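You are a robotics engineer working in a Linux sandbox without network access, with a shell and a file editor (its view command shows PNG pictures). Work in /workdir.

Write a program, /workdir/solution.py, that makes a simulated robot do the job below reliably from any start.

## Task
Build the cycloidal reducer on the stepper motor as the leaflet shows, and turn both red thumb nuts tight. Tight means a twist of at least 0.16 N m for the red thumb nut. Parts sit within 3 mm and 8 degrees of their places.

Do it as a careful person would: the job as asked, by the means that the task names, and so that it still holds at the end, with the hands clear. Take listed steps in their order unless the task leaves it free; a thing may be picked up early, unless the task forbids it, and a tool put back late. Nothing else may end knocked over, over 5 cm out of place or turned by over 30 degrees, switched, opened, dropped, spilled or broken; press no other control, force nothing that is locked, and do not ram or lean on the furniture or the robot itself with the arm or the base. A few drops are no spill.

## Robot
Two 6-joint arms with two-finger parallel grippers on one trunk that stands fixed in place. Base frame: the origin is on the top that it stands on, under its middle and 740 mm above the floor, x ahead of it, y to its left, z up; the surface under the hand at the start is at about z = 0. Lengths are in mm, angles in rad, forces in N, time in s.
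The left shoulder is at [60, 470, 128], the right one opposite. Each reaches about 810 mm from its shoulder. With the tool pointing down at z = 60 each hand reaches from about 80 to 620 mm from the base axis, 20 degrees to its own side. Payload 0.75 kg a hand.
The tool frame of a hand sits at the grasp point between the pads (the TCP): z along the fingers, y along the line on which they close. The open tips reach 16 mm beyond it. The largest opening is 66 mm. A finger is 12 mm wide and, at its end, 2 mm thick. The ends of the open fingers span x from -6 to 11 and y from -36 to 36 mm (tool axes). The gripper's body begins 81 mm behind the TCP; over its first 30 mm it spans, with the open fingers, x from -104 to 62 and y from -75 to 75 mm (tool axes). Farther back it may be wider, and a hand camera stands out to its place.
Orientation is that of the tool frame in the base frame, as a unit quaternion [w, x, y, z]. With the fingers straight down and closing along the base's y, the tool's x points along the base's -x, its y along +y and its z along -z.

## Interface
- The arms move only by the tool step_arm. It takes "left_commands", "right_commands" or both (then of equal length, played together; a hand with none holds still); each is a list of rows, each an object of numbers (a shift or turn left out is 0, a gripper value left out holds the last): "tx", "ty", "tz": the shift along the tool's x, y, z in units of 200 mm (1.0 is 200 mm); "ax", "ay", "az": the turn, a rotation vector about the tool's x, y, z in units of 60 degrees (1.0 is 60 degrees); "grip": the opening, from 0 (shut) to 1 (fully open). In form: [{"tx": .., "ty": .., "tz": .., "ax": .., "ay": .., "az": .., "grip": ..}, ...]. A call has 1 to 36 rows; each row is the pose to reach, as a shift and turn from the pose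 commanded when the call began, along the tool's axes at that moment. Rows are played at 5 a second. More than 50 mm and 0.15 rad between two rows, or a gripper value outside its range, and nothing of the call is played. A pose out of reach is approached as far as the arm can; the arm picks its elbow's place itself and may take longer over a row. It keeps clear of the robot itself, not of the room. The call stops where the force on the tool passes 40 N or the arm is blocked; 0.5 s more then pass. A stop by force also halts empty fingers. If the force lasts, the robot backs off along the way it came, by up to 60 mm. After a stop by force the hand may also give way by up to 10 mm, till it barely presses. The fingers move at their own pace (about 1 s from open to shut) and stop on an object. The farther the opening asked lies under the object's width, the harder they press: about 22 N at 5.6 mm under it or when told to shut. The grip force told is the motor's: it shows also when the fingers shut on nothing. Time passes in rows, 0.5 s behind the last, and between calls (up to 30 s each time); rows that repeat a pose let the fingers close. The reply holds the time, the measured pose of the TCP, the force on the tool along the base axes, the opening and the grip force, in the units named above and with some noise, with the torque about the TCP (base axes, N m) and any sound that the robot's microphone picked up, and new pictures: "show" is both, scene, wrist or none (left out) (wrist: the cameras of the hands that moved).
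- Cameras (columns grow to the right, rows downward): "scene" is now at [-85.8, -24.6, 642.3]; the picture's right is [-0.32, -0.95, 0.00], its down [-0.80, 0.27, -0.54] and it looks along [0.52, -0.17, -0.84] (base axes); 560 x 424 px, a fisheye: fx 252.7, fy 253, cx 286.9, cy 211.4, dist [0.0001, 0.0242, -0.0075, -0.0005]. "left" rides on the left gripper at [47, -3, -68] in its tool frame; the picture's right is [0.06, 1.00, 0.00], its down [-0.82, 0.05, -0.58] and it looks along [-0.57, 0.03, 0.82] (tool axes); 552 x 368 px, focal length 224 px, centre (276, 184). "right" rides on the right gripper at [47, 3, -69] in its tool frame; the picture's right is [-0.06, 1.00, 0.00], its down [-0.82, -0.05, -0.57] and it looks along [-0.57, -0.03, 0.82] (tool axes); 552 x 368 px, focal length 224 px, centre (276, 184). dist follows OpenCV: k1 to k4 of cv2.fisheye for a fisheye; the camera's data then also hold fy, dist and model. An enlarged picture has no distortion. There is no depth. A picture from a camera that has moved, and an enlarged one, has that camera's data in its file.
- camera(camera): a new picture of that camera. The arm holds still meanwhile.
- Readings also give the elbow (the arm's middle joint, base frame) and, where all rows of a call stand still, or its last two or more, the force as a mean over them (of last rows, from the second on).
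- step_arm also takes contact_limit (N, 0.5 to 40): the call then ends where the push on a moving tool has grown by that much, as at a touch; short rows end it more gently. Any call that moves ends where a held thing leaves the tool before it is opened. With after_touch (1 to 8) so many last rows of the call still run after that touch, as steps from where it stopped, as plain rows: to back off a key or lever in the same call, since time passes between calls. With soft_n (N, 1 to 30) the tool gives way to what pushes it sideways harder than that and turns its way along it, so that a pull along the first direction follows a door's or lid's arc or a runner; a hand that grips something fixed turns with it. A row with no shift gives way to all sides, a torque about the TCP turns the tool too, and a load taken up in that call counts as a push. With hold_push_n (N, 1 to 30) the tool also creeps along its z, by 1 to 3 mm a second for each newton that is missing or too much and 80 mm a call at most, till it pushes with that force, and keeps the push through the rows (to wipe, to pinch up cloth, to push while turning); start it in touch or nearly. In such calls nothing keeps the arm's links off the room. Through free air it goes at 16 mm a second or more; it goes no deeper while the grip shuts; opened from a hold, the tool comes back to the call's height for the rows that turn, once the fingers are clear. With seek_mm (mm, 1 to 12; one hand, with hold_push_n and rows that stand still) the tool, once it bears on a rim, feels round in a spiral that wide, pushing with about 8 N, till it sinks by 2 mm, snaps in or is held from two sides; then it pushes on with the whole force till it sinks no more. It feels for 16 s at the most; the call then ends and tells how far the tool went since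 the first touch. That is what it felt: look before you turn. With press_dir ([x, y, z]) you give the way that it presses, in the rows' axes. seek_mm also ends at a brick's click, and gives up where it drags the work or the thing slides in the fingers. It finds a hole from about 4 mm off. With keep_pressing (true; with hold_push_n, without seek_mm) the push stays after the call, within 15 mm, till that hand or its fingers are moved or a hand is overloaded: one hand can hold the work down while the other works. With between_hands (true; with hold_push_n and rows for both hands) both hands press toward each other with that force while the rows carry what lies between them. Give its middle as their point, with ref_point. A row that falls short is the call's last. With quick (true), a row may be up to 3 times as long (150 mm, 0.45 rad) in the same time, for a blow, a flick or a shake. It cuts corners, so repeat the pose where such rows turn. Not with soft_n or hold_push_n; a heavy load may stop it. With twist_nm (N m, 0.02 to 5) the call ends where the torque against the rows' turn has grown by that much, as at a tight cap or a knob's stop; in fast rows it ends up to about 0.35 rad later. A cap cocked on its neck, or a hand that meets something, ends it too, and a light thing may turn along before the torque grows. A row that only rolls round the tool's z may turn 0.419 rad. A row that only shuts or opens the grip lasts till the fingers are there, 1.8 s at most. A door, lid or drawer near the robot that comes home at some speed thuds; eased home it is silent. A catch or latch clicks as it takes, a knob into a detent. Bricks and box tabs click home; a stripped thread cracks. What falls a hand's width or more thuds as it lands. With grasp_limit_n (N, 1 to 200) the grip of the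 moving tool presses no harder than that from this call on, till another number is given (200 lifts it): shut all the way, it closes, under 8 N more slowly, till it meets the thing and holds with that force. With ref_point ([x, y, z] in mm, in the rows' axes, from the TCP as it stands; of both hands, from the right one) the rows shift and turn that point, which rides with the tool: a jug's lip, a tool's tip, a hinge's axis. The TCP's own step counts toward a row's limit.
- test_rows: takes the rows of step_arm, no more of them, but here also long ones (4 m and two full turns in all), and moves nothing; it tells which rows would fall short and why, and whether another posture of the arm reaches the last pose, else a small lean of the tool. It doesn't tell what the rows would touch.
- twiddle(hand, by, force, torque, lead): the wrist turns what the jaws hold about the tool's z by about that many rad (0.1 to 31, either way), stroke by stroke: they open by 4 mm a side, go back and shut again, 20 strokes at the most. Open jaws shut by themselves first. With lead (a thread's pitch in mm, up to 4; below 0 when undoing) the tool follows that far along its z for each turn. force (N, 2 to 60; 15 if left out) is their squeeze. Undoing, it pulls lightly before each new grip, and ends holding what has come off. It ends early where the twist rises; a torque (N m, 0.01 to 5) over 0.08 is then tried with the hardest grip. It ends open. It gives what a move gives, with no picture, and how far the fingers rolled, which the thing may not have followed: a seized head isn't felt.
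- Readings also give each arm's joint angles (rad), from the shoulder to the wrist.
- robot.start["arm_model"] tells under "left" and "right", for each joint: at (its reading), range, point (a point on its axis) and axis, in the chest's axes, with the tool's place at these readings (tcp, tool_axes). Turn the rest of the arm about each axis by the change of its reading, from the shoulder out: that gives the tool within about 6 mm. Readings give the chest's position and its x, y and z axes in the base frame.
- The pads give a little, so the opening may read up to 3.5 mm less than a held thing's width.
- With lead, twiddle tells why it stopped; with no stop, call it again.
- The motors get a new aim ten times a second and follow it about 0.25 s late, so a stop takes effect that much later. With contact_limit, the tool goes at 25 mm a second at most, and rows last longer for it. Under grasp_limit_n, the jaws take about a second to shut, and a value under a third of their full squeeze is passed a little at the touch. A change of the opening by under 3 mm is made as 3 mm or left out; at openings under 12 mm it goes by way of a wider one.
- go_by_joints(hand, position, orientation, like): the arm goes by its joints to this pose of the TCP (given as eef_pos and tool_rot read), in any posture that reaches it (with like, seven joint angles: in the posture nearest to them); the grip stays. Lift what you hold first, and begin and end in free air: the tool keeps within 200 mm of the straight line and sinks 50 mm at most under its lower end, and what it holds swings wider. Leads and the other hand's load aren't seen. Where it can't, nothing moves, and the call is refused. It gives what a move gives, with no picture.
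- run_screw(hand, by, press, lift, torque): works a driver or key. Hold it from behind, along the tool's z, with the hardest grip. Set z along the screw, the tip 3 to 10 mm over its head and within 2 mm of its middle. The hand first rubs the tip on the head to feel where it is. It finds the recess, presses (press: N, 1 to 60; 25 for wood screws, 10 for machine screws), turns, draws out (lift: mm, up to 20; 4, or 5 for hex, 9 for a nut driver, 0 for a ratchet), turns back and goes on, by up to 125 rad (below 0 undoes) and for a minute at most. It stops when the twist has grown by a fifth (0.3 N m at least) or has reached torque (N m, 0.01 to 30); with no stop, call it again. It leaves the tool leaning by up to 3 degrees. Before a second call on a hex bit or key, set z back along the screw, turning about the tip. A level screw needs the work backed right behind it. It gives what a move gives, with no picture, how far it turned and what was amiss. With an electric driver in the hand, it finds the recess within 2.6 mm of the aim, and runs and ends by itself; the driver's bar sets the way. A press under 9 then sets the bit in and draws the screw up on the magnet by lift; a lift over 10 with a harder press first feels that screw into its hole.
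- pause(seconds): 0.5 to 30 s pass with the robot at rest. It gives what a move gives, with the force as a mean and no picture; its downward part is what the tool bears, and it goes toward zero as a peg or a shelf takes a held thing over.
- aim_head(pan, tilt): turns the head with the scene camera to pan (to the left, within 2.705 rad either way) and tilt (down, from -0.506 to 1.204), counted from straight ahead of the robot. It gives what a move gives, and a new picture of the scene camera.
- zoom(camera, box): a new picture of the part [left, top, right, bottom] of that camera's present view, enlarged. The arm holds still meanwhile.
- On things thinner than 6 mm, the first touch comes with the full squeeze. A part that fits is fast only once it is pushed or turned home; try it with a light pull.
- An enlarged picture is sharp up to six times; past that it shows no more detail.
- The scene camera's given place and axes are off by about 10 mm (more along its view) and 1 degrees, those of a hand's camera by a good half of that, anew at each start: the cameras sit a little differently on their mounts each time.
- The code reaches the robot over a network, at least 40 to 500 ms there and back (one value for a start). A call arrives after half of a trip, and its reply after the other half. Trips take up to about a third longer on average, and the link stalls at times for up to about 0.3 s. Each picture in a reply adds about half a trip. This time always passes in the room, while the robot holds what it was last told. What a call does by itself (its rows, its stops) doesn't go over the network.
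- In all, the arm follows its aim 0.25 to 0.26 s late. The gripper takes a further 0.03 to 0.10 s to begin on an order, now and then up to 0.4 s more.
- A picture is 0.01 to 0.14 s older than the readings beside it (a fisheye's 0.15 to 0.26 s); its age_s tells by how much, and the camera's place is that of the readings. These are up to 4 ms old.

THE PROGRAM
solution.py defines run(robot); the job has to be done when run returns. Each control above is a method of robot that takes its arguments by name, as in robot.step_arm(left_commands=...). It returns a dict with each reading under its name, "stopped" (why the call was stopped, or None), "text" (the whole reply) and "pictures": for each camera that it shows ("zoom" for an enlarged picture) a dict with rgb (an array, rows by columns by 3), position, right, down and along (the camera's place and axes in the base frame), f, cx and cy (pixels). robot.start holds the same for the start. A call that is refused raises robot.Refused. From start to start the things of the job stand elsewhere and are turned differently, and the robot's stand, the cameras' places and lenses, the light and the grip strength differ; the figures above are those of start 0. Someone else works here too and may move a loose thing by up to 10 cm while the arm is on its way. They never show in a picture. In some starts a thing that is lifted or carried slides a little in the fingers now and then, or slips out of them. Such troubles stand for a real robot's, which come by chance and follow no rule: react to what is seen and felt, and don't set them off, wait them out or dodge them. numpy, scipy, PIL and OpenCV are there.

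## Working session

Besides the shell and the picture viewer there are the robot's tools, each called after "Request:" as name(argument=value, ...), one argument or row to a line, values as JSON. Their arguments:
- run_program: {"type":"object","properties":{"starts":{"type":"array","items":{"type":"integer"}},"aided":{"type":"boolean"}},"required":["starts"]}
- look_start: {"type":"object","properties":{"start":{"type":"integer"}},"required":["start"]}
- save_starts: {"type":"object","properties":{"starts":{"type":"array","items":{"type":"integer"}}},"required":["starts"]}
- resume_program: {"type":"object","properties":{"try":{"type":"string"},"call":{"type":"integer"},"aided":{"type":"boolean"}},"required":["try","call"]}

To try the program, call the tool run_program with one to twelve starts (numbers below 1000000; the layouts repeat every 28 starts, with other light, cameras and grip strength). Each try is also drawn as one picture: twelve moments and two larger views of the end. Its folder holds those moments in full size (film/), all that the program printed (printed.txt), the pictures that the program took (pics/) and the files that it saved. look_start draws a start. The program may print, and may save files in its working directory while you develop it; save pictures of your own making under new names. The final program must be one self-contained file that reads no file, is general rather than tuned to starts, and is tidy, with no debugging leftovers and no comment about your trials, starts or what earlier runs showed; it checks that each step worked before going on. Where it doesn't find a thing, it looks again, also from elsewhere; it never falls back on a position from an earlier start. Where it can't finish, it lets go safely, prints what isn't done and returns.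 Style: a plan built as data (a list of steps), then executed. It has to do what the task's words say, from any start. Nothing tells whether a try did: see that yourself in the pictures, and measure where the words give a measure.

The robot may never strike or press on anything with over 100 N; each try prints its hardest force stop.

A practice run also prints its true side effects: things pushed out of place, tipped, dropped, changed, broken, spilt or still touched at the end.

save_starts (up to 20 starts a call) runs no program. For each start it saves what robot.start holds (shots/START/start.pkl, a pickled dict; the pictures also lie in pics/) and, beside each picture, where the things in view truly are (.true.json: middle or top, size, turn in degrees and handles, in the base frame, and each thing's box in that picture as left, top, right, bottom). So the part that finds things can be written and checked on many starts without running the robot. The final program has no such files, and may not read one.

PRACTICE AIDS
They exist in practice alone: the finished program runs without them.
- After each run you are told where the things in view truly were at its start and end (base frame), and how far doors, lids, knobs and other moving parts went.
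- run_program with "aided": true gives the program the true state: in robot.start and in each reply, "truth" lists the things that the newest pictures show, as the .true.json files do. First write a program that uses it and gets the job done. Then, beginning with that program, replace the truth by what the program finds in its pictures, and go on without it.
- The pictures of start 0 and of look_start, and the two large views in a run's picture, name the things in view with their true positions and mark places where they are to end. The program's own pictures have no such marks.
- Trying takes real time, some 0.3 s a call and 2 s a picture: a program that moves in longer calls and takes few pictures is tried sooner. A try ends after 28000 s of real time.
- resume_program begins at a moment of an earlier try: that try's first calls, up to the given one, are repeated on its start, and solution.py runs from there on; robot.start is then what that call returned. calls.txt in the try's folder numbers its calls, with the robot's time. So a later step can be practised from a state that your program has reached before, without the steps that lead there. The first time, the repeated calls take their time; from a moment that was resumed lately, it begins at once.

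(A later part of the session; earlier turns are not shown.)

```bash
cd /workdir; cat src/d_arm.py src/e_bench.py
```

```text
# ---------------------------------------------------------------- arms

JOINTS = [0, 1, 3, 4, 5, 6]
JOINT_AXES = np.eye(3)[[2, 1, 1, 2, 1, 2]]
STICKY = np.array([True, True, True, False, False, True])       # joints that rest while their command does
FULL_GAP = 66.0
LEAST_BEND = 0.25       # of the elbow
ROOM_BEHIND = 45.0      # how far the upper arm may swing out sideways behind its shoulder


class Linkage:
    """The geometry of one arm, and what its pictures have told about its errors.

    The errors are the shoulder's shift (3), the joints' offsets (6), their sag (3), and the
    camera's shift (3) and turn (3) on its mount.
    """

    def __init__(self, start, side):
        model = start["arm_model"][side]
        shoulder, elbow, wrist = np.array(model["point"])[[1, 3, 5]]
        self.shoulder = shoulder + start["chest position"]
        self.limits = np.array(model["range"])[JOINTS] + (0.08, -0.08)
        self.upper, self.fore, self.hand = np.linalg.norm([elbow - shoulder, wrist - elbow, model["tcp"] - wrist], axis=1)
        self.signs = np.where(JOINT_AXES[:, 2], np.sign(model["axis"][0][2]), 1)
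        q = np.array(model["at"])[JOINTS] * self.signs
        upper = rot(-q[1] * JOINT_AXES[1]) @ rot(-q[0] * UP) @ (elbow - shoulder)
        self.crank = np.arctan2(upper[0], upper[2])
        self.links = np.array([0 * UP, upper * (1, 0, 1), self.fore * UP, 0 * UP, self.hand * UP, 0 * UP])
        self.given_mount = inv(self.nominal(q)) @ View(start["pictures"][side]).pose
        self.forget()

    def forget(self):
        self.errors = np.zeros(18)
        self.doubt = np.diag(np.square([12, 12, 2] + [0.035] * 6 + [0.008] * 3 + [8] * 3 + [0.012] * 3))

    def nominal(self, q):
        """The tool's pose as the robot reckons it."""
        place, axes = self.shoulder, np.eye(3)
        for angle, axis, link in zip(q, JOINT_AXES, self.links):
            axes = axes @ rot(angle * axis)
            place = place + axes @ link
        return pose(place, axes)

    def loads(self, q):
        """In proportion to the weight that the shoulder, the elbow and the wrist bear."""
        upper, fore, hand = np.sin([q[1] + self.crank, q[1] + q[2], q[1] + q[2] + q[4]])
        return np.array([upper + 0.6 * fore + 0.2 * hand, fore + 0.35 * hand, hand])

    def deflection(self, q, errors):
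        deflection = errors[3:9].copy()
        deflection[[1, 2, 4]] += errors[9:12] * self.loads(q)
        return deflection

    def tool(self, q, errors=None):
        """Where the tool truly is at these joint readings."""
        errors = self.errors if errors is None else errors
        return pose(errors[:3]) @ self.nominal(q + self.deflection(q, errors))

    def mount(self, errors=None):
        """The camera's pose in the tool's frame."""
        errors = self.errors if errors is None else errors
        return pose(errors[12:15]) @ self.given_mount @ pose(turn=errors[15:18])

    def posture(self, T):
        """The joint readings for tool pose T, and how far the reach keeps the tool from it."""
        wrist = T[:3, 3] - self.hand * T[:3, 2] - self.shoulder - self.errors[:3]
        bearing, radius, height = np.arctan2(wrist[1], wrist[0]), np.hypot(*wrist[:2]), wrist[2]
        back = self.crank - np.arcsin(min(0.6, ROOM_BEHIND / self.upper / (abs(np.sin(bearing)) + 1e-6)))
        nearest = self.upper * np.sin(back) + np.sqrt(max(self.fore ** 2 - (height - self.upper * np.cos(back)) ** 2, 0))
        longest = abs(self.upper + self.fore * np.exp(1j * LEAST_BEND))
        reached = np.clip(radius, nearest, np.sqrt(max(longest ** 2 - height ** 2, 0)))
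        bend = np.arccos(np.clip((reached ** 2 + height ** 2 - self.upper ** 2 - self.fore ** 2)
                                 / (2 * self.upper * self.fore), -1, 1))
        lean = np.arctan2(reached, height) - np.angle(self.upper + self.fore * np.exp(1j * bend))
        rest = (rot(bearing * UP) @ rot((lean + bend) * JOINT_AXES[1])).T @ T[:3, :3]
        q = np.array([bearing, lean - self.crank, bend + self.crank, np.arctan2(rest[1, 2], rest[0, 2]),
                      np.arccos(np.clip(rest[2, 2], -1, 1)), np.arctan2(rest[2, 1], -rest[2, 0])])
        q -= self.deflection(q - self.deflection(q, self.errors), self.errors)
        within = np.clip(q, *self.limits.T)
        return within, abs(radius - reached) + self.hand * abs(within - q).max()

    def learn(self, miss, noise):
        """A Kalman step that shrinks miss(errors).  It is not taken if the miss is absurd; tells whether it was."""
        errors = self.errors
        for _ in range(2):
            now = miss(errors)
            jacobian = np.array([miss(errors + 1e-4 * nudge) - now for nudge in np.eye(18)]).T / 1e-4
            surprise = now + jacobian @ (self.errors - errors)
            weight = np.linalg.inv(jacobian @ self.doubt @ jacobian.T + noise)
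            gain = self.doubt @ jacobian.T @ weight
            errors = self.errors - gain @ surprise
        if surprise @ weight @ surprise > 60:
            return False
        self.errors, self.doubt = errors, self.doubt - gain @ jacobian @ self.doubt
        return True


class Arm(Linkage):
    """One arm, steered joint by joint.

    A joint stays put until its command leads it far enough to overcome friction and gravity.  These
    leads, one for each sense, are added to the commands and refined by every free move.
    """

    def __init__(self, robot, side):
        super().__init__(robot.start, side)
        self.robot, self.side = robot, side
        self.read(robot.start)
        self.aim, self.in_step = self.q.copy(), False
        self.opening = FULL_GAP
        self.leads = np.array([[-4.5, -28, -16, -1, -1, -5], [4.5, -6, -1, 1, 1, 5]]) * 1e-3

    def read(self, reply):
        self.q = np.array(reply[self.side + "_joint angles"])[JOINTS] * self.signs
        self.gap = reply[self.side + "_finger_gap"]
        self.force = np.array(reply[self.side + "_force"])
        self.twist = -np.dot(reply[self.side + "_wrist_torque"], self.nominal(self.q)[:3, 2])
        return reply

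    def here(self):
        return self.tool(self.q)

    def eye(self):
        return self.here() @ self.mount()

    def ask(self, control, **arguments):
        try:
            return getattr(self.robot, control)(**arguments)
        except self.robot.Refused as refusal:
            raise Trouble("the %s arm refused to move: %s" % (self.side, refusal))

    def jump(self, q):
        """Goes to q in one go through free air; after that the commanded pose is known exactly."""
        T = self.nominal(q)
        x, y, z, w = Rotation.from_matrix(T[:3, :3]).as_quat().tolist()
        self.read(self.ask("go_by_joints", hand=self.side, position=T[:3, 3].tolist(), orientation=[w, x, y, z],
                           like=np.insert(q * self.signs, 2, 0).tolist()))
        self.aim, self.in_step = q.copy(), True

    def play(self, aims):
        """Commands these joint angles, one set a row."""
        rows, start = [], inv(self.nominal(self.aim))
        for aim in aims:
            step = start @ self.nominal(aim)
            values = [*step[:3, 3] / 200, *rotvec(step) / (np.pi / 3), self.opening / FULL_GAP]
            rows.append(dict(zip(("tx", "ty", "tz", "ax", "ay", "az", "grip"), map(float, values))))
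        reply = self.read(self.ask("step_arm", **{self.side + "_commands": rows}))
        self.aim, self.in_step = np.array(aims[-1]), self.in_step and not reply["stopped"]

    def regain_step(self):
        """After a stop the commanded pose is only roughly known; this sets it to where the arm is."""
        if not self.in_step:
            self.jump(self.q + self.lead(self.q, np.zeros(6)))

    def grip(self, opening):
        self.opening = float(np.clip(opening, 0, FULL_GAP))
        self.play([self.aim] * 2)

    def rows_between(self, a, b, shift, turn):
        """How many rows of at most this shift and turn lead from posture a to posture b."""
        probes = [self.nominal(q) for q in np.linspace(a, b, 5)]
        steps = [vector(inv(before) @ after) for before, after in zip(probes, probes[1:])]
        return 4 * max(max(np.linalg.norm(step[:3]) / shift, np.linalg.norm(step[3:]) / turn) for step in steps)

    def follow(self, corners, pace=30.0, learn=True):
        """Drives the joints straight from corner to corner, by at most pace mm a row."""
        path = [self.q]
        for corner in corners:
            path += list(np.linspace(path[-1], corner, int(self.rows_between(path[-1], corner, pace, 0.125)) + 2)[1:])
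        path = np.array(path)
        aim, senses, rows = self.aim, np.zeros(6), []
        for before, q in zip(path, path[1:]):
            senses = np.where(abs(q - before) > 1e-4, np.sign(q - before), senses) * (np.ptp(path, axis=0) > 0.0011)
            last, aim = aim, np.where((senses == 0) & STICKY, aim, q + self.lead(q, senses))
            count = int(self.rows_between(last, aim, 46.0, 0.14)) + 1
            rows += [(between, q) for between in np.linspace(last, aim, count + 1)[1:]]
        rows += rows[-1:] * (2 if len(rows) > 4 else 1)
        for first in range(0, len(rows), 24):
            aims, expected = zip(*rows[first:first + 24])
            self.play(aims)
            behind = self.nominal(expected[-1]) - self.nominal(self.q)
            if not self.in_step or np.linalg.norm(behind[:2, 3]) > 15:
                self.in_step = False
                raise Trouble("the %s arm was stopped on its way" % self.side)
        if learn:
            short = np.clip(path[-1] - self.q, -0.012, 0.012)
            stuck = abs(self.q - path[0]) < 0.0025
            for row, sense in enumerate((-1, 1)):
                self.leads[row] += short * np.where(STICKY, (senses == sense) * np.where(stuck, 0.7, 0.35), 0.15)

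    def lead(self, q, senses):
        """How far the commands have to lead the joints; lifting the shoulder takes more at long reach."""
        leads = self.leads.copy()
        leads[0, 1] *= 0.14 + 0.86 * self.loads(q)[0]
        return leads.mean(0) + senses * (leads[1] - leads[0]) / 2

    def glide(self, T, learn=True):
        """Moves the tool along a straight line to pose T."""
        start = self.here()
        step = inv(start) @ T
        parts = np.linspace(0, 1, int(np.linalg.norm(step[:3, 3]) / 12) + 2)[1:]
        self.follow([self.posture(start @ pose(step[:3, 3] * part, rotvec(step) * part))[0] for part in parts],
                    12.0, learn)

    def steer(self, point, targets, rolls, depth=0.0, learn=False):
        """Leads a point of the tool's frame through targets of one height, as exactly as the arm can.

        The wrist aims it and takes these rolls, and the shoulder alone lowers it; the stickier joints stay
        as they are.  The shoulder goes on by depth, so that the point sinks in or else presses lightly.
        """
        q, used, corners = self.q.copy(), [1, 3, 4], []
        for target, roll in zip(targets, rolls):
            q[5] = roll
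            for _ in range(2):
                now = carry(self.tool(q), point)
                jacobian = np.array([carry(self.tool(q + 1e-4 * np.eye(6)[joint]), point) - now for joint in used]).T / 1e-4
                q[used] += np.linalg.solve(jacobian, target - now)
            corners.append(q.copy())
        corners = np.array(corners[:1] + corners)
        drop = (self.q[1] - q[1]) * jacobian[2, 0] + depth
        corners[:, 1] = self.q[1]
        corners[1:, 1] -= drop / jacobian[2, 0] * (abs(drop) > 1)
        self.follow(corners, pace=6.0, learn=learn)


# ---------------------------------------------------------------- the bench

class Kind:
    """One sort of part.

    hues: its colour; width and hold: how wide it is where the fingers take it, and how high over its
    foot their tips are then; period: the turn that maps it onto itself (0 if it is round);
    tumble: how far it is looked for tipped over; bulk: upright cylinders (x, y, radius, top z) that enclose it.
    """

    def __init__(self, name, shape, count, hues, width, hold, period, tumble, bulk):
        self.name, self.shape, self.count, self.hues = name, shape, count, hues
        self.width, self.hold, self.period, self.tumble, self.bulk = width, hold, period, tumble, np.array(bulk, float)
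        self.radius, self.height = self.bulk[0, 2], self.bulk[:, 3].max()
        self.middle = np.array([0, 0, self.height / 2])
        self.points = np.vstack([np.c_[ring(r, int(r) + 4) + (x, y), np.zeros(int(r) + 4)] for x, y, r, _ in bulk])

    def square(self, T, yaw):
        """The yaw nearest to this one at which the fingers close across the axis, on two of the hub's eight flats."""
        if np.sin(slant(T)) > 0.25:
            return yaw + wrap(azimuth(T[:, 2]) - yaw, np.pi)
        if not self.period:
            return yaw
        step = TURN / np.lcm(8, round(TURN / self.period))
        return yaw + wrap(heading(T) + step / 2 - yaw, step)

    def envelope(self, T, margin):
        """Points round the part at pose T, this far from it."""
        rim = ring(self.radius + margin, 12)
        return carry(T, np.vstack([np.c_[rim, np.full(len(rim), z)] for z in (-margin / 2, self.height + margin / 2)]))

    def resting(self, T):
        """Pose T, raised or lowered till the part touches the height zero."""
        return raised(T, -carry(T, self.shape.corners)[:, 2].min())

    def attitudes(self):
        """The ways in which a fallen part may rest with its middle over the origin."""
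        return [self.resting(pose(turn=swing(UP, axis)) @ spin(turn) @ pose(-self.middle))
                for axis in sphere(120) if axis[2] >= np.cos(self.tumble) for turn in np.arange(0, self.period + 0.01, 0.27)]


ROLLERS = Kind("roller", ROLLER, 7, (30, 48), 13, 6.0, 0, 1.65, [(0, 0, 6.5, 16)])
DISCS = Kind("lobed disc", DISC, 1, (10, 29), 26, 12.5, TURN / 6, 0.8, [(0, 0, 34, 10), (0, 0, 13, 20)])
FLANGES = Kind("output flange", FLANGE, 1, (205, 235), 24, 33.0, TURN / 6, 2.3, [(0, 0, 27, 22), (0, 0, 12, 47)])
COVERS = Kind("cover", COVER, 1, None, 38, 7.0, TURN / 2, 0.7,
              [(0, 0, 47, 4), (0, 0, 19, 16), (0, 50, 17, 4), (0, -50, 17, 4)])
NUTS = Kind("red thumb nut", NUT, 2, (-15, 9), 22, 4.5, 0, np.pi, [(0, 0, 11, 13)])
KINDS = (ROLLERS, DISCS, FLANGES, COVERS, NUTS)

MOTOR_BULK = np.array([(0, 0, 49, 0), (0, 50, 18, 0), (0, -50, 18, 0)]
                      + [(x, y, 29, 8 - PLATE_HEIGHT) for x, y in grid((-35, 0, 35), (-35, 0, 35))]
                      + [(x, y, radius, top) for x, y, _, top, radius, _ in MOTOR.rods])
ROBOT_BULK = np.array([(0, 0, 55, 700), (60, 470, 105, 40), (60, -470, 105, 40), (60, 470, 65, 170), (60, -470, 65, 170)])
LINE_HUES = (48, 64)
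DOUBTFUL, LOOSE, FITTED, TIGHTENED = range(4)       # a loose part stands upright on the table; a doubtful one may not


class Part:
    """A part, its pose, and the stage that it has reached."""

    def __init__(self, kind, T, stage=LOOSE):
        self.kind, self.pose, self.stage = kind, T, stage
        self.off = np.eye(4)        # how a fitted part lies off its place, in the motor's frame

    def middle(self):
        return carry(self.pose, self.kind.middle)

    def near(self, kind, place):
        return self.kind is kind and np.linalg.norm(self.pose[:2, 3] - place[:2]) < kind.radius + 14


def stand(T, bulk):
    """Upright cylinders given in frame T, in the world."""
    tops = carry(T, bulk[:, [0, 1, 3]])
    return np.c_[tops[:, :2], bulk[:, 2], tops[:, 2] + bulk[:, 2] * np.sin(slant(T))]


def clearance(points, posts):
    """The least distance from the points to these upright cylinders."""
    beside = np.hypot(points[:, None, 0] - posts[:, 0], points[:, None, 1] - posts[:, 1]) - posts[:, 2]
    return np.maximum(beside, points[:, None, 2] - posts[:, 3]).min()


class Bench:
    """What is known about the table: the motor, the leaflet, the line that bounds this kit, and the parts."""

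    def __init__(self):
        self.motor, self.sheet, self.border = None, None, None
        self.parts = []

    def having(self, kind, *stages):
        return [part for part in self.parts if part.kind is kind and part.stage in stages]

    def forget(self, *parts):
        self.parts = [part for part in self.parts if part not in parts]

    def missing(self):
        return [kind for kind in KINDS if sum(part.kind is kind for part in self.parts) < kind.count]

    def beyond_line(self, points):
        """How far the points lie on the other kit's side of the yellow line."""
        return points[..., 1] - np.polyval(self.border, points[..., 0])

    def on_sheet(self, eye, points, margin=12):
        """Which of the points lie behind or on the leaflet, seen from the eye."""
        eye, points = carry(inv(self.sheet), eye), carry(inv(self.sheet), points)
        hit = eye + (points - eye) * eye[0] / (eye[0] - points[..., :1])
        return (points[..., 0] > 0) & (abs(hit[..., 1]) < SHEET_HALF + margin) & (hit[..., 2] < SHEET_TOP + margin)

    def room(self, points, ignore=None):
        """The least distance from the points to anything that stands on the table."""
        posts = np.vstack([ROBOT_BULK, stand(self.motor, MOTOR_BULK)]
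                          + [stand(part.pose, part.kind.bulk) for part in self.parts if part is not ignore])
        before, across, up = carry(inv(self.sheet), points).T
        leaflet = np.max([-before, abs(across) - SHEET_HALF, up - SHEET_TOP], 0)
        other_kit = np.maximum(35 - self.beyond_line(points), np.minimum(-before - 70, points[:, 2] - 45))
        return min(clearance(points, posts), leaflet.min(), other_kit.min())

    def find_sheet(self, view):
        """Finds the leaflet, which stands behind the motor."""
        shifts = grid(np.arange(-150, 150, 3), span(240, 3), [0])
        best = (-1, None)
        for yaw in span(0.2, 0.025):
            guess = pose((self.motor[0, 3] + 230, 0, 0), (0, 0, yaw)) @ pose(turn=(0, SHEET_LEAN, 0))
            scores = view.scan(SHEET, inv(view.pose) @ guess, shifts @ view.pose[:3, :3], blur=2.0, most=120)
            best = max(best, (scores.max(), pose(shifts[scores.argmax()]) @ guess), key=lambda entry: entry[0])
        self.sheet = best[1]
        return best[0]

    def find_border(self, view):
        """Finds the yellow line between this kit and the next one."""
        points = view.ground(max(view.patches(LINE_HUES, 0.3), key=len, default=np.zeros((0, 2))))
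        found = len(points) > 100 and np.ptp(points[:, 0]) > 150
        self.border = np.polyfit(points[:, 0], points[:, 1], 1) if found else np.array([0, 420.0])

    def spot(self, view, kind):
        """Where on the table the picture shows the colour of unknown parts of this kind, clearest first."""
        eye, found = view.pose[:3, 3], []
        fitted = [kind.envelope(part.pose, 4) for part in self.having(kind, FITTED, TIGHTENED)]
        for pixels in view.patches(kind.hues, bodies=fitted) if kind.hues else ():
            middle = view.ground(pixels.mean(0), kind.height / 2)
            depth = carry(inv(view.pose), middle)[2]
            share = len(pixels) * (depth / view.f) ** 2 / (np.pi * kind.radius ** 2)
            if (0.2 < share < 7 and depth < 900 and self.beyond_line(middle) < 10
                    and not self.on_sheet(eye, middle) and view.shows(pixels, 1).all()):
                found.append((share, middle * (1, 1, 0)))
        return [place for _, place in sorted(found, key=lambda entry: -entry[0])[:kind.count] if not self.knows(kind, place)]

    def knows(self, kind, place):
        return any(part.near(kind, place) for part in self.having(kind, DOUBTFUL, LOOSE))

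    def notice(self, view, within):
        """Adds the coloured parts that the picture shows and that are not known yet."""
        for kind in KINDS:
            for place in self.spot(view, kind):
                if not self.knows(kind, place) and np.linalg.norm((place - view.pose[:3, 3])[:2]) < within:
                    self.parts.append(Part(kind, pose(place)))

    def notice_cover(self, views):
        if COVERS in self.missing():
            share, T = max(map(self.find_cover, views), key=lambda found: found[0])
            if share > 0.6:
                self.parts.append(Part(COVERS, standing(T)))

    def find_cover(self, view):
        """The best fit of the clear cover anywhere on the table in this picture, with its pose."""
        eye, camera = view.pose[:3, 3], inv(view.pose)
        centre = view.ground(view.size / 2)
        places = centre + grid(span(330, 3), span(330, 3), [0])
        places = places[view.shows(view.project(carry(camera, places)), 10) & ~self.on_sheet(eye, places)
                        & (self.beyond_line(places) < 0) & (np.linalg.norm(places - self.motor[:3, 3], axis=1) > 100)]
        scores = view.scan(COVER, camera @ pose(centre), (places - centre) @ camera[:3, :3].T, blur=2.0, most=130)
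        fits = []
        for _ in range(4):
            place = places[scores.argmax()]
            scores[np.linalg.norm(places - place, axis=1) < 30] = -1
            fits.append(view.search(COVER, camera @ pose(place), far=(5, 5, 1), turns=np.arange(16) * np.pi / 16,
                                    spread=(5, 5, 3, 0.01, 0.01, 0.2), tries=1))
        best = max(fits, key=lambda fit: fit.share)
        return best.share, view.pose @ best.T
```

```bash
cd /workdir; sed -n 1,250p src/f_hand.py
```

```text
# ---------------------------------------------------------------- hands

FIT_FLOOR = np.diag(np.square([0.5, 0.5, 0.5, 0.003, 0.003, 0.003]))
PICK_SLACK, RELEASE_SLACK = 14.0, 8.0       # how much wider than a part the fingers open
PAD_MIDDLE, OVERLAP = 2.5, 4.0              # where the pads hold a part: along the tool's x, and behind their tips
LEVERS = np.array([500, 500, 400, 200, 200, 100])       # mm that the hand moves for a rad of each joint
PITCH, FULL_ROLL, TIGHT = 1.0, 2.75, 0.16   # of the studs; of a stroke, to either side; N m
NUT_GRASP = pose((PAD_MIDDLE, 0, TIP_REACH + 5.5), (np.pi, 0, 0))
FEELERS = ((0, 0), (1.4, 0), (2.0, 0.02), (2.0, -0.02), (2.6, 0.04), (2.6, -0.04), (3.2, 0.065), (3.2, -0.065))


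def clasp(kind, T, yaw, lean=0.0):
    """The tool pose that takes a part at pose T, with the fingertips clear of the table."""
    waist = carry(T, (0, 0, kind.hold + OVERLAP))
    waist[2] = max(waist[2], OVERLAP * np.cos(lean) + 5 * abs(np.sin(lean)) + 1.5)
    return downward(waist, yaw) @ pose(turn=(0, -lean, 0)) @ pose((-PAD_MIDDLE, 0, OVERLAP - TIP_REACH))


def off_table(T):
    """Whether the hand keeps off the table at tool pose T; its far parts need more room than the fingertips."""
    points = hand_points(FULL_GAP)
    return (carry(T, points)[:, 2] - 0.06 * (TIP_REACH - points[:, 2])).min() > -0.5


class Hand(Arm):
    """An arm that looks, finds its way over the bench, and handles parts."""

    def __init__(self, robot, side, bench):
        super().__init__(robot, side)
        self.bench, self.taught = bench, False
        self.rest = downward(self.shoulder * (0, 0.87, 0) + (290, 0, 270), 0)
        self.part, self.grasp = None, None          # what it holds, and that part's pose in the tool's frame

    # -- finding the way

    def reaches(self, T):
        """Whether the arm gets to pose T without reaching closely past the trunk."""
        reach = T[:3, 3] - self.shoulder
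        along, aside, _ = rot(-azimuth(reach) * UP) @ -self.shoulder
        return self.posture(T)[1] < 0.1 and (abs(aside) > 150 or np.hypot(*reach[:2]) < along + 45)

    def body(self):
        if self.part is None:
            return hand_points(max(self.opening, self.gap))
        return np.vstack([hand_points(self.part.kind.width), carry(self.grasp, self.part.kind.points)])

    def clear(self, way):
        """Whether the hand keeps its distance on a way through these postures; over the ends less has to do."""
        def probe(q):
            points = carry(self.tool(q), body)
            return points[0, :2], min(self.bench.room(points, self.part), points[:, 2].min())

        body = self.body()
        ends = [probe(self.q), probe(way[-1])]
        for a, b in zip([self.q] + way, way):
            for q in np.linspace(a, b, int(abs(b - a) @ LEVERS / 14) + 2)[1:]:
                place, room = probe(q)
                if room < min(14, *(least - 1.5 + 0.15 * max(np.linalg.norm(place - end) - 10, 0) for end, least in ends)):
                    return False
        return True

    def ways(self, T):
        """Ways to pose T, the low and short ones first; the later ones roll the hand at a roomy place."""
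        start = self.here()
        yield [self.posture(T)[0]]
        for place in (None, (230, 0), (230, self.shoulder[1] / 3), (280, self.shoulder[1] / 2), self.rest[:2, 3]):
            for height in (130, 150, 170, 195, 230, 95, 65):
                up, down = ([self.posture(raised(P, rise))[0] for rise in np.linspace(0, max(0, height - P[2, 3]), 4)]
                            for P in (start, T))
                hubs = [np.r_[self.posture(downward((*place, height + 20), 0))[0][:5], end[-1][5]] for end in (up, down)
                        if place is not None]
                yield up[1:] + hubs + down[::-1]

    def travel(self, *poses):
        """Goes to the first of these poses to which a way is clear, or as near as the arm reaches; returns its number."""
        self.regain_step()
        for number, T in enumerate(poses):
            way = next(filter(self.clear, self.ways(T)), None)
            if way is not None:
                self.follow(way, pace=22.0 if self.part else 35.0)
                return number
        raise Trouble("the %s hand finds no clear way" % self.side)

    def park(self):
        if np.linalg.norm(self.here()[:3, 3] - self.rest[:3, 3]) > 40:
            self.travel(self.rest)

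    def settle(self, T, within=1.5):
        """Glides to pose T, again if the joints leave the tool too far from it."""
        for _ in range(4):
            self.glide(T)
            if np.linalg.norm(self.here()[:3, 3] - T[:3, 3]) < within:
                break

    # -- looking

    def look(self):
        view = View(self.robot.camera(camera=self.side)["pictures"][self.side])
        view.pose = self.eye()
        return view

    def overlook(self, place):
        """Goes to where the camera looks down on this place, from a side picked by chance."""
        self.opening = FULL_GAP
        poses = [downward((*(place - back * way), 160), azimuth(way))
                 for back in (40, 110, 180) for way in CHANCE.permutation(ring(1, 12))]
        self.travel(*(T for T in poses if self.reaches(T) and self.bench.room(carry(T, self.body())) > 20))

    def closer(self, view, kind, T, margin=4):
        """An enlarged picture of a part at pose T; view is the hand's present picture."""
        depth = (inv(view.pose) @ T)[2, 3]
        box = view.box(kind.envelope(T, margin), 1.5, np.clip(kind.shape.finest * depth / view.f, 1, 6))
        if min(box[2] - box[0], box[3] - box[1]) < 40 or box[3] - box[1] > 0.7 * view.size[1] or (kind is NUTS and depth < 125):
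            return view
        zoom = View(self.robot.zoom(camera=self.side, box=box)["pictures"]["zoom"])
        zoom.pose = view.pose @ inv(view.given) @ zoom.given
        return zoom

    def blockers(self, view, shape, T, subject=None):
        """What may hide a shape at pose T: everything but the subject itself."""
        camera, tool = inv(view.pose), self.here()
        if self.part:
            self.part.pose = tool @ self.grasp
        blockers = [(hull, camera @ tool, 1.0) for hull in finger_hulls(self.part.kind.width if self.part else self.gap)]
        blockers += [(part.kind.shape, camera @ part.pose, 1.0) for part in self.bench.parts
                     if part is not subject and np.linalg.norm(part.pose[:3, 3] - T[:3, 3]) < 110]
        return blockers + [(MOTOR, camera @ self.bench.motor, 0.5)] * (shape is not MOTOR)

    def measure(self, view, shape, T, subject=None, **search):
        """The fit of a shape near pose T."""
        return view.search(shape, inv(view.pose) @ T, self.blockers(view, shape, T, subject), **search)

    def make_out(self, view, kind, point):
        """The pose of a fallen part on the line of sight to this point, on the table or on the motor, if there is one."""
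        def on_line(T, level):
            place = view.ground(pixel, level + carry(T, kind.middle)[2])
            return pose((*place[:2], level)) @ T

        pixel, attitudes = view.project(carry(inv(view.pose), point)), kind.attitudes()
        levels = [0] + [level for level in PLATE_HEIGHT + np.arange(2, 52, 12)
                        if np.linalg.norm((on_line(attitudes[0], level) - self.bench.motor)[:2, 3]) < 75]
        zoom, fits = self.closer(view, kind, on_line(attitudes[0], levels[-1]), kind.radius), []
        for level in levels:
            starts = [on_line(T, level) for T in attitudes]
            fits.append(zoom.rummage(kind.shape, [inv(zoom.pose) @ T for T in starts], np.hypot(2 * kind.radius, kind.height),
                                     self.blockers(zoom, kind.shape, starts[0])))
        fit = max(fits, key=Fit.worth)
        note('madeout', self, fit, zoom, kind.shape, zoom.pose @ fit.T)
        return zoom.pose @ fit.T if fit.share > 0.55 else None

    def seek(self, kind):
        """Adds the unknown parts of this kind that the hand's picture shows, as they lie."""
        bench, view = self.bench, self.look()
        points = [place + kind.middle for place in bench.spot(view, kind)]
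        if kind is COVERS:
            bench.notice_cover([view])
            points = [carry(bench.motor, (0, 0, STUD_TOP))]
        for point in points:
            T = self.make_out(view, kind, point) if kind in bench.missing() else None
            if T is not None and all(np.linalg.norm(part.middle() - carry(T, kind.middle)) > kind.radius
                                     for part in bench.parts if part.kind is kind):
                upright = slant(T) < 0.3 and T[2, 3] < 12
                bench.parts.append(Part(kind, standing(T)) if upright else Part(kind, T, DOUBTFUL))
                note('found', self, kind.name, carry(T, kind.middle), 'slant %.0f' % np.degrees(slant(T)))
                note('world')

    def sight_fingers(self):
        """Learns from the fingertips how the camera sits on the hand; tells whether it made them out."""
        fit = self.look().search(fingertips(self.gap), inv(self.mount()), far=(22, 22, 26),
                                 spread=(9, 9, 9, 0.012, 0.012, 0.012), tries=6)
        note('fingers', self, fit)
        return fit.share > 0.8 and self.learn(lambda errors: vector(inv(fit.T) @ inv(self.mount(errors))),
                                              4 * fit.covariance + FIT_FLOOR / 4)

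    def sight_motor(self, view, far=6.0):
        """Learns from the motor where the hand truly is, and returns the motor's pose as seen from there."""
        motor = self.bench.motor
        fit = self.measure(view, MOTOR, motor, far=(far, far, 0.7 * far), tries=3 if far < 20 else 5,
                           spread=(far, far, far, far / 400, far / 400, far / 400))
        note('motor', self, fit, view, MOTOR, motor)
        if fit.share < 0.5 or fit.hits < 40 or not self.learn(
                lambda errors: vector(inv(fit.T) @ inv(self.tool(self.q, errors) @ self.mount(errors)) @ motor),
                6 * fit.covariance + FIT_FLOOR):
            raise Trouble("the %s hand cannot make out the motor" % self.side)
        view.pose = self.eye()
        return view.pose @ fit.T

    def sight_part(self, part, far, turn_known=True):
        """Measures a part that stands on the table, which also tells how high the hand is."""
        kind, view = part.kind, self.look()
        turns = (0,) if turn_known or not kind.period else np.arange(0, kind.period, 0.08)
        for zoomed in (False, True):
            view = self.closer(view, kind, part.pose) if zoomed else view
            fit = self.measure(view, kind.shape, part.pose, part, far=(2, 2, 3) if zoomed else (far, far, 3),
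                               turns=turns, spread=(5, 5, 3, 0.005, 0.005, 0.05))
            note('part', self, fit, view, kind.shape, part.pose)
            if fit.share < 0.5:
                self.bench.forget(part)
                raise Trouble("the %s is not where it was" % kind.name)
            if zoomed:
                in_camera = inv(self.eye()) @ view.pose
                self.learn(lambda errors: (self.tool(self.q, errors) @ self.mount(errors) @ in_camera @ fit.T)[2, 3:],
                           np.eye(1) * (4 * fit.covariance[2, 2] + 1.5 ** 2))
                view.pose = self.eye() @ in_camera
            level = 0.7 * (view.pose @ fit.T)[2, 3] if zoomed else 0
            middle = view.ground(view.project(carry(fit.T, kind.middle)), level + kind.height / 2)
            part.pose = pose(middle - kind.middle, (0, 0, heading(view.pose @ fit.T)))

    def sight_fallen(self, part):
        """Measures a part that may lie anyhow."""
        view = self.closer(self.look(), part.kind, part.pose, 10)
        fit = self.measure(view, part.kind.shape, part.pose, part, far=(8, 8, 8), spread=(5, 5, 5, 0.15, 0.15, 0.15))
        note('fallen', self, fit, view, part.kind.shape, part.pose)
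        if fit.share < 0.5:
            raise Trouble("the %s does not lie as it seemed to" % part.kind.name)
        part.pose = view.pose @ fit.T

    def sight_pins(self, part):
        """Looks under the flange's plate from the side, to tell how its pins stand."""
        body, options = hand_points(FULL_GAP), []
        for yaw in np.arange(16) * TURN / 16:
            T = downward(part.pose[:3, 3] + 10 * UP, yaw) @ pose(turn=(0, -0.6, 0)) @ pose((0, 0, -115))
            sight = np.linspace(part.middle(), carry(T, self.mount()[:3, 3]), 10)
            if self.reaches(T) and self.bench.room(carry(T, body)) > 16:
                options.append((min(self.bench.room(sight, part), 25) - 2 * abs(self.posture(T)[0] - self.q).sum(), T))
        self.opening = FULL_GAP
        self.travel(*(T for _, T in sorted(options, key=lambda option: -option[0])))
        self.sight_part(part, 14.0, turn_known=False)

    def holds(self):
        return self.part is not None and self.opening == 0 and self.gap > 0.6 * self.part.kind.width

    def sight_load(self, view):
        """Measures how the part lies in the fingers, between which it may have slid or swivelled."""
        kind = self.part.kind
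        if not self.holds():
            raise Trouble("the %s is not in the %s hand" % (kind.name, self.side))
        spread = (2, 2, 2, 0.03, 0.03, 1e-4 if kind is FLANGES else 0.03)
        held = self.here() @ self.grasp
        zoom = self.closer(view, kind, held)
        fit = self.measure(zoom, kind.shape, held, self.part, far=(4, 4, 4), spread=spread)
        note('load', self, fit, zoom, kind.shape, held)
        if fit.share < 0.65:
            tips = pose((PAD_MIDDLE, 0, TIP_REACH))
            swivels = [self.here() @ tips @ pose(turn=(0, angle, 0)) @ inv(tips) @ self.grasp for angle in span(0.72, 0.12)]
            held = view.pose @ max((self.measure(view, kind.shape, T, self.part, far=(8, 8, 10), spread=spread, tries=2)
                                    for T in swivels), key=Fit.worth).T
            zoom = self.closer(view, kind, held)
```

```bash
cd /workdir; sed -n 250,470p src/f_hand.py
```

```text
            zoom = self.closer(view, kind, held)
            fit = self.measure(zoom, kind.shape, held, self.part, far=(2, 2, 3), spread=spread)
            note('load', self, fit, zoom, kind.shape, held)
        if fit.share < 0.5:
            raise Trouble("the %s cannot be made out in the %s hand" % (kind.name, self.side))
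        self.grasp = inv(self.here()) @ zoom.pose @ fit.T

    # -- handling

    def pick(self, part, yaw, lean):
        """Takes a part and lifts it; a lobed one is tried from three sides if the fingers miss its hub's flats."""
        def sight(far, turn_known):
            return self.sight_part(part, far, turn_known) if loose else self.sight_fallen(part)

        kind, loose = part.kind, part.stage == LOOSE
        if loose and kind is FLANGES:
            self.sight_pins(part)
        self.opening = kind.width + PICK_SLACK
        above = kind.height - kind.hold
        self.travel(raised(clasp(kind, part.pose, yaw, lean), above + 28))
        sight(14.0, kind is FLANGES)
        self.settle(raised(clasp(kind, part.pose, kind.square(part.pose, yaw), lean), above + 6), 2.5)
        sight(4.0, True)
        yaw = kind.square(part.pose, yaw)
        for turn in (0, TURN / 24, -TURN / 24) if loose and kind in (DISCS, FLANGES) and not lean else (0,):
            T = clasp(kind, part.pose, yaw + turn, lean)
            if turn:
                if self.gap < 0.935 * kind.width:
                    break
                self.grip(kind.width + RELEASE_SLACK)
            self.settle(T)
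            self.grip(0)
            grasp = inv(self.here()) @ part.pose
            grasp[1, 3] -= carry(grasp, (0, 0, kind.hold))[1]
            note('grasp', self, grasp[:3, 3])
        self.part, self.grasp = part, grasp
        self.glide(raised(self.here(), 42 if part.pose[2, 3] > PLATE_HEIGHT - 10 else 20))
        self.sight_load(self.look())

    def release(self, slack=RELEASE_SLACK):
        """Opens the fingers and lifts them off the part."""
        part, kind = self.part, self.part.kind
        part.pose = self.here() @ self.grasp
        self.part = None
        self.grip(kind.width + slack)
        self.glide(raised(self.here(), kind.height - kind.hold + 16), learn=False)

    def set_down(self, poses):
        """Leaves the held part on the table in the first of these poses to which a way is clear."""
        part = self.part
        T = poses[self.travel(*(raised(T, 15) @ inv(self.grasp) for T in poses))]
        sure = False
        with suppress(Trouble):
            self.sight_load(self.look())
            sure = slant(T) < 0.05
        self.settle(raised(T, 4) @ inv(self.grasp), 2.5)
        self.glide(raised(T, -2) @ inv(self.grasp), learn=False)
        note('down', self, self.foot(T), slant(T))
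        self.release(PICK_SLACK)
        part.pose, part.stage = standing(part.pose), part.stage if sure else DOUBTFUL

    def foot(self, frame):
        """Where the held part's foot is in this frame."""
        return (inv(frame) @ self.here() @ self.grasp)[:3, 3]

    def sight_both(self, far=3.0):
        """Measures the held part and the motor in one picture; returns the motor's pose."""
        view = self.look()
        motor = self.sight_motor(view, far)
        self.sight_load(view)
        return motor

    def feel(self, place, sink, feelers):
        """Sets the held part's foot lightly on this place and feels round until it sinks in."""
        roll = self.q[5]
        for index, (radius, turn) in enumerate(feelers):
            circle = place + np.c_[ring(radius, 9), np.zeros(9)]
            targets = [*circle, circle[0], place] if radius else [place]
            self.steer(self.grasp[:3, 3], targets, [roll + turn] * len(targets), 3.5 + 0.4 * index)
            note('feel', self, index, self.foot(pose(place)))
            if self.foot(pose(place))[2] < -sink:
                return True
        return False

    def seat(self, goal, gates, outward):
        """Lowers the held part to its pose on the motor, and leaves it pushed outward by so much.

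        gates are the poses in which it meets a guide.
        """
        def hover(T, height):
            return motor @ raised(T, height) @ inv(self.grasp)

        motor, kind = self.bench.motor, self.part.kind
        self.travel(hover(gates[0], 14))
        motor = self.sight_both(6.0)
        for patience in (4, 4, 6, 4, 8, 8):
            self.settle(hover(gates[0], 4), 2.0)
            motor = self.sight_both()
            for gate in gates:
                if gate is not gates[0] and self.foot(motor @ gate)[2] > 5:
                    self.glide(hover(gate, 3), learn=False)
                note('gate', self, self.foot(motor @ gate), np.degrees(rotvec(inv(motor @ gate) @ self.here() @ self.grasp)))
                sink = min(2.2, gate[2, 3] - goal[2, 3] - 0.6)
                if self.foot(motor @ gate)[2] > -sink and not self.feel((motor @ gate)[:3, 3], sink, FEELERS[:patience]):
                    break
            else:
                if self.foot(motor @ goal)[2] > 1:
                    self.glide(hover(goal @ spin(heading(inv(motor @ goal) @ self.here() @ self.grasp)), -1), learn=False)
                if outward:
                    self.steer(self.grasp[:3, 3], [carry(motor, goal[:3, 3] + outward * unit(goal[:3, 3]))], [self.q[5]])
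            motor = self.sight_both()
            foot = self.foot(motor @ goal)
            note('seat', self, foot)
            if np.hypot(*foot[:2]) < 2 and foot[2] < 3:
                return motor
            self.glide(raised(self.here(), 6 - self.foot(motor @ gates[0])[2]), learn=False)
            motor = self.sight_both()
        raise Trouble("the %s does not go on" % kind.name)

    def roll_to(self, roll, place):
        """Lets go of the nut at this place, lifts the fingers, rolls them and lowers them round it again."""
        self.grip(NUTS.width + RELEASE_SLACK)
        self.grasp = NUT_GRASP
        rolls = np.linspace(self.q[5], roll, int(abs(roll - self.q[5]) / 0.36) + 2)
        self.steer(self.grasp[:3, 3], [place + 7 * UP] * len(rolls), rolls, learn=True)
        for tolerance in (1.5, 1.5, 1.8, 2.2, 2.8):
            self.steer(self.grasp[:3, 3], [place], [roll], learn=True)
            note('regrip', self, self.foot(pose(place)))
            if np.linalg.norm(self.foot(pose(place))) < tolerance:
                return
        raise Trouble("the %s hand does not settle round the nut" % self.side)

    def creep(self, place, count):
        """Rolls on in small steps, and yields the twist that the wrist reads after each."""
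        for _ in range(count):
            self.steer(self.grasp[:3, 3], [place], [self.q[5] + 0.045])
            note('twist', self, '%.2f %.2f' % (self.twist, self.q[5]))
            yield self.twist

    def tighten(self, place):
        """Turns the nut with three grips that span one of its flats; returns the best twist beyond the wrist's friction."""
        start = np.clip(self.q[5], -2.0, 1.5)
        self.roll_to(start - 0.3, place)
        friction, twists, best = np.mean(list(self.creep(place, 6))), [0, 0], 0
        for roll in start + np.arange(3) * TURN / 24:
            self.roll_to(roll, place)
            self.grip(0)
            for twist in self.creep(place, 5):
                twists.append(twist - friction)
                best = max(best, np.mean(twists[-3:]))
                if best > 1.6 * TIGHT:
                    return best
        return best

    def stroke(self, place, bottom):
        """Rolls the held nut on from this place till the wrist's range ends or the nut resists.

        Returns its new place, and whether it resisted.
        """
        for _ in range(30):
            if not self.holds():
                raise Trouble("the nut has left the %s hand" % self.side)
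            near, gap = place[2] < bottom + 0.8, self.gap
            rolls = np.linspace(self.q[5], min(self.q[5] + (0.25 if near else 0.7), FULL_ROLL), 3)[1:]
            place = place - (rolls[-1] - self.q[5]) * PITCH / TURN * UP
            self.steer(self.grasp[:3, 3], [place] * 2, rolls, 0.7)
            pushed = np.hypot(*self.foot(pose(place))[:2]) > 2.8
            resists = self.twist > 0.25 or (near and (pushed or abs(self.gap - gap) > 0.45))
            note('stroke', self, '%.2f %.2f left %.2f' % (self.twist, self.q[5], place[2] - bottom), self.foot(pose(place)))
            if resists or pushed or self.q[5] > FULL_ROLL - 0.1:
                break
        return place, resists

    def run_down(self, place, bottom):
        """Turns the nut at this place down its stud to the height bottom, and tight; returns the best twist."""
        twists = [0]
        for _ in range(25):
            resists = twists[-1] > 0.6 * TIGHT
            if not resists:
                self.roll_to(-FULL_ROLL, place)
                self.grip(0)
                place, resists = self.stroke(place, bottom)
            if resists:
                twists.append(self.tighten(place))
                note('round', self, twists[-1])
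            if twists[-1] > 1.5 * TIGHT or sum(twist > 0.6 * TIGHT for twist in twists) == 3 or place[2] < bottom - 1.5:
                break
        return max(twists)

    def inspect(self, part, goal, far=3.0):
        """Measures how a part sits near pose goal on the motor.

        Returns the motor's pose as seen from here and the part's pose on it, which is None if it is not there.
        """
        kind, view = part.kind, self.look()
        motor = self.sight_motor(view)
        view = self.closer(view, kind, motor @ goal)
        fit = self.measure(view, kind.shape, motor @ goal, part, far=(far, far, far + 2),
                           spread=(2, 2, 3, 0.02, 0.02, 1e-4 if kind is FLANGES else 0.05))
        note('check', self, fit, view, kind.shape, motor @ goal)
        return motor, inv(motor) @ view.pose @ fit.T if fit.share > 0.5 else None

    def confirm(self, part, goal, slack):
        """Makes sure, if need be by a second look from higher up, that a part sits at most slack above pose goal."""
        for rise in (0, 20):
            if rise:
                self.glide(raised(self.here(), rise))
            lies = self.inspect(part, goal)[1]
            miss = None if lies is None else vector(inv(goal) @ lies)
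            if lies is not None and np.hypot(*miss[:2]) < 2.5 and miss[2] < slack and np.linalg.norm(miss[3:]) < 0.12:
                return lies
        raise Trouble("the %s is not in its place" % part.kind.name)
```

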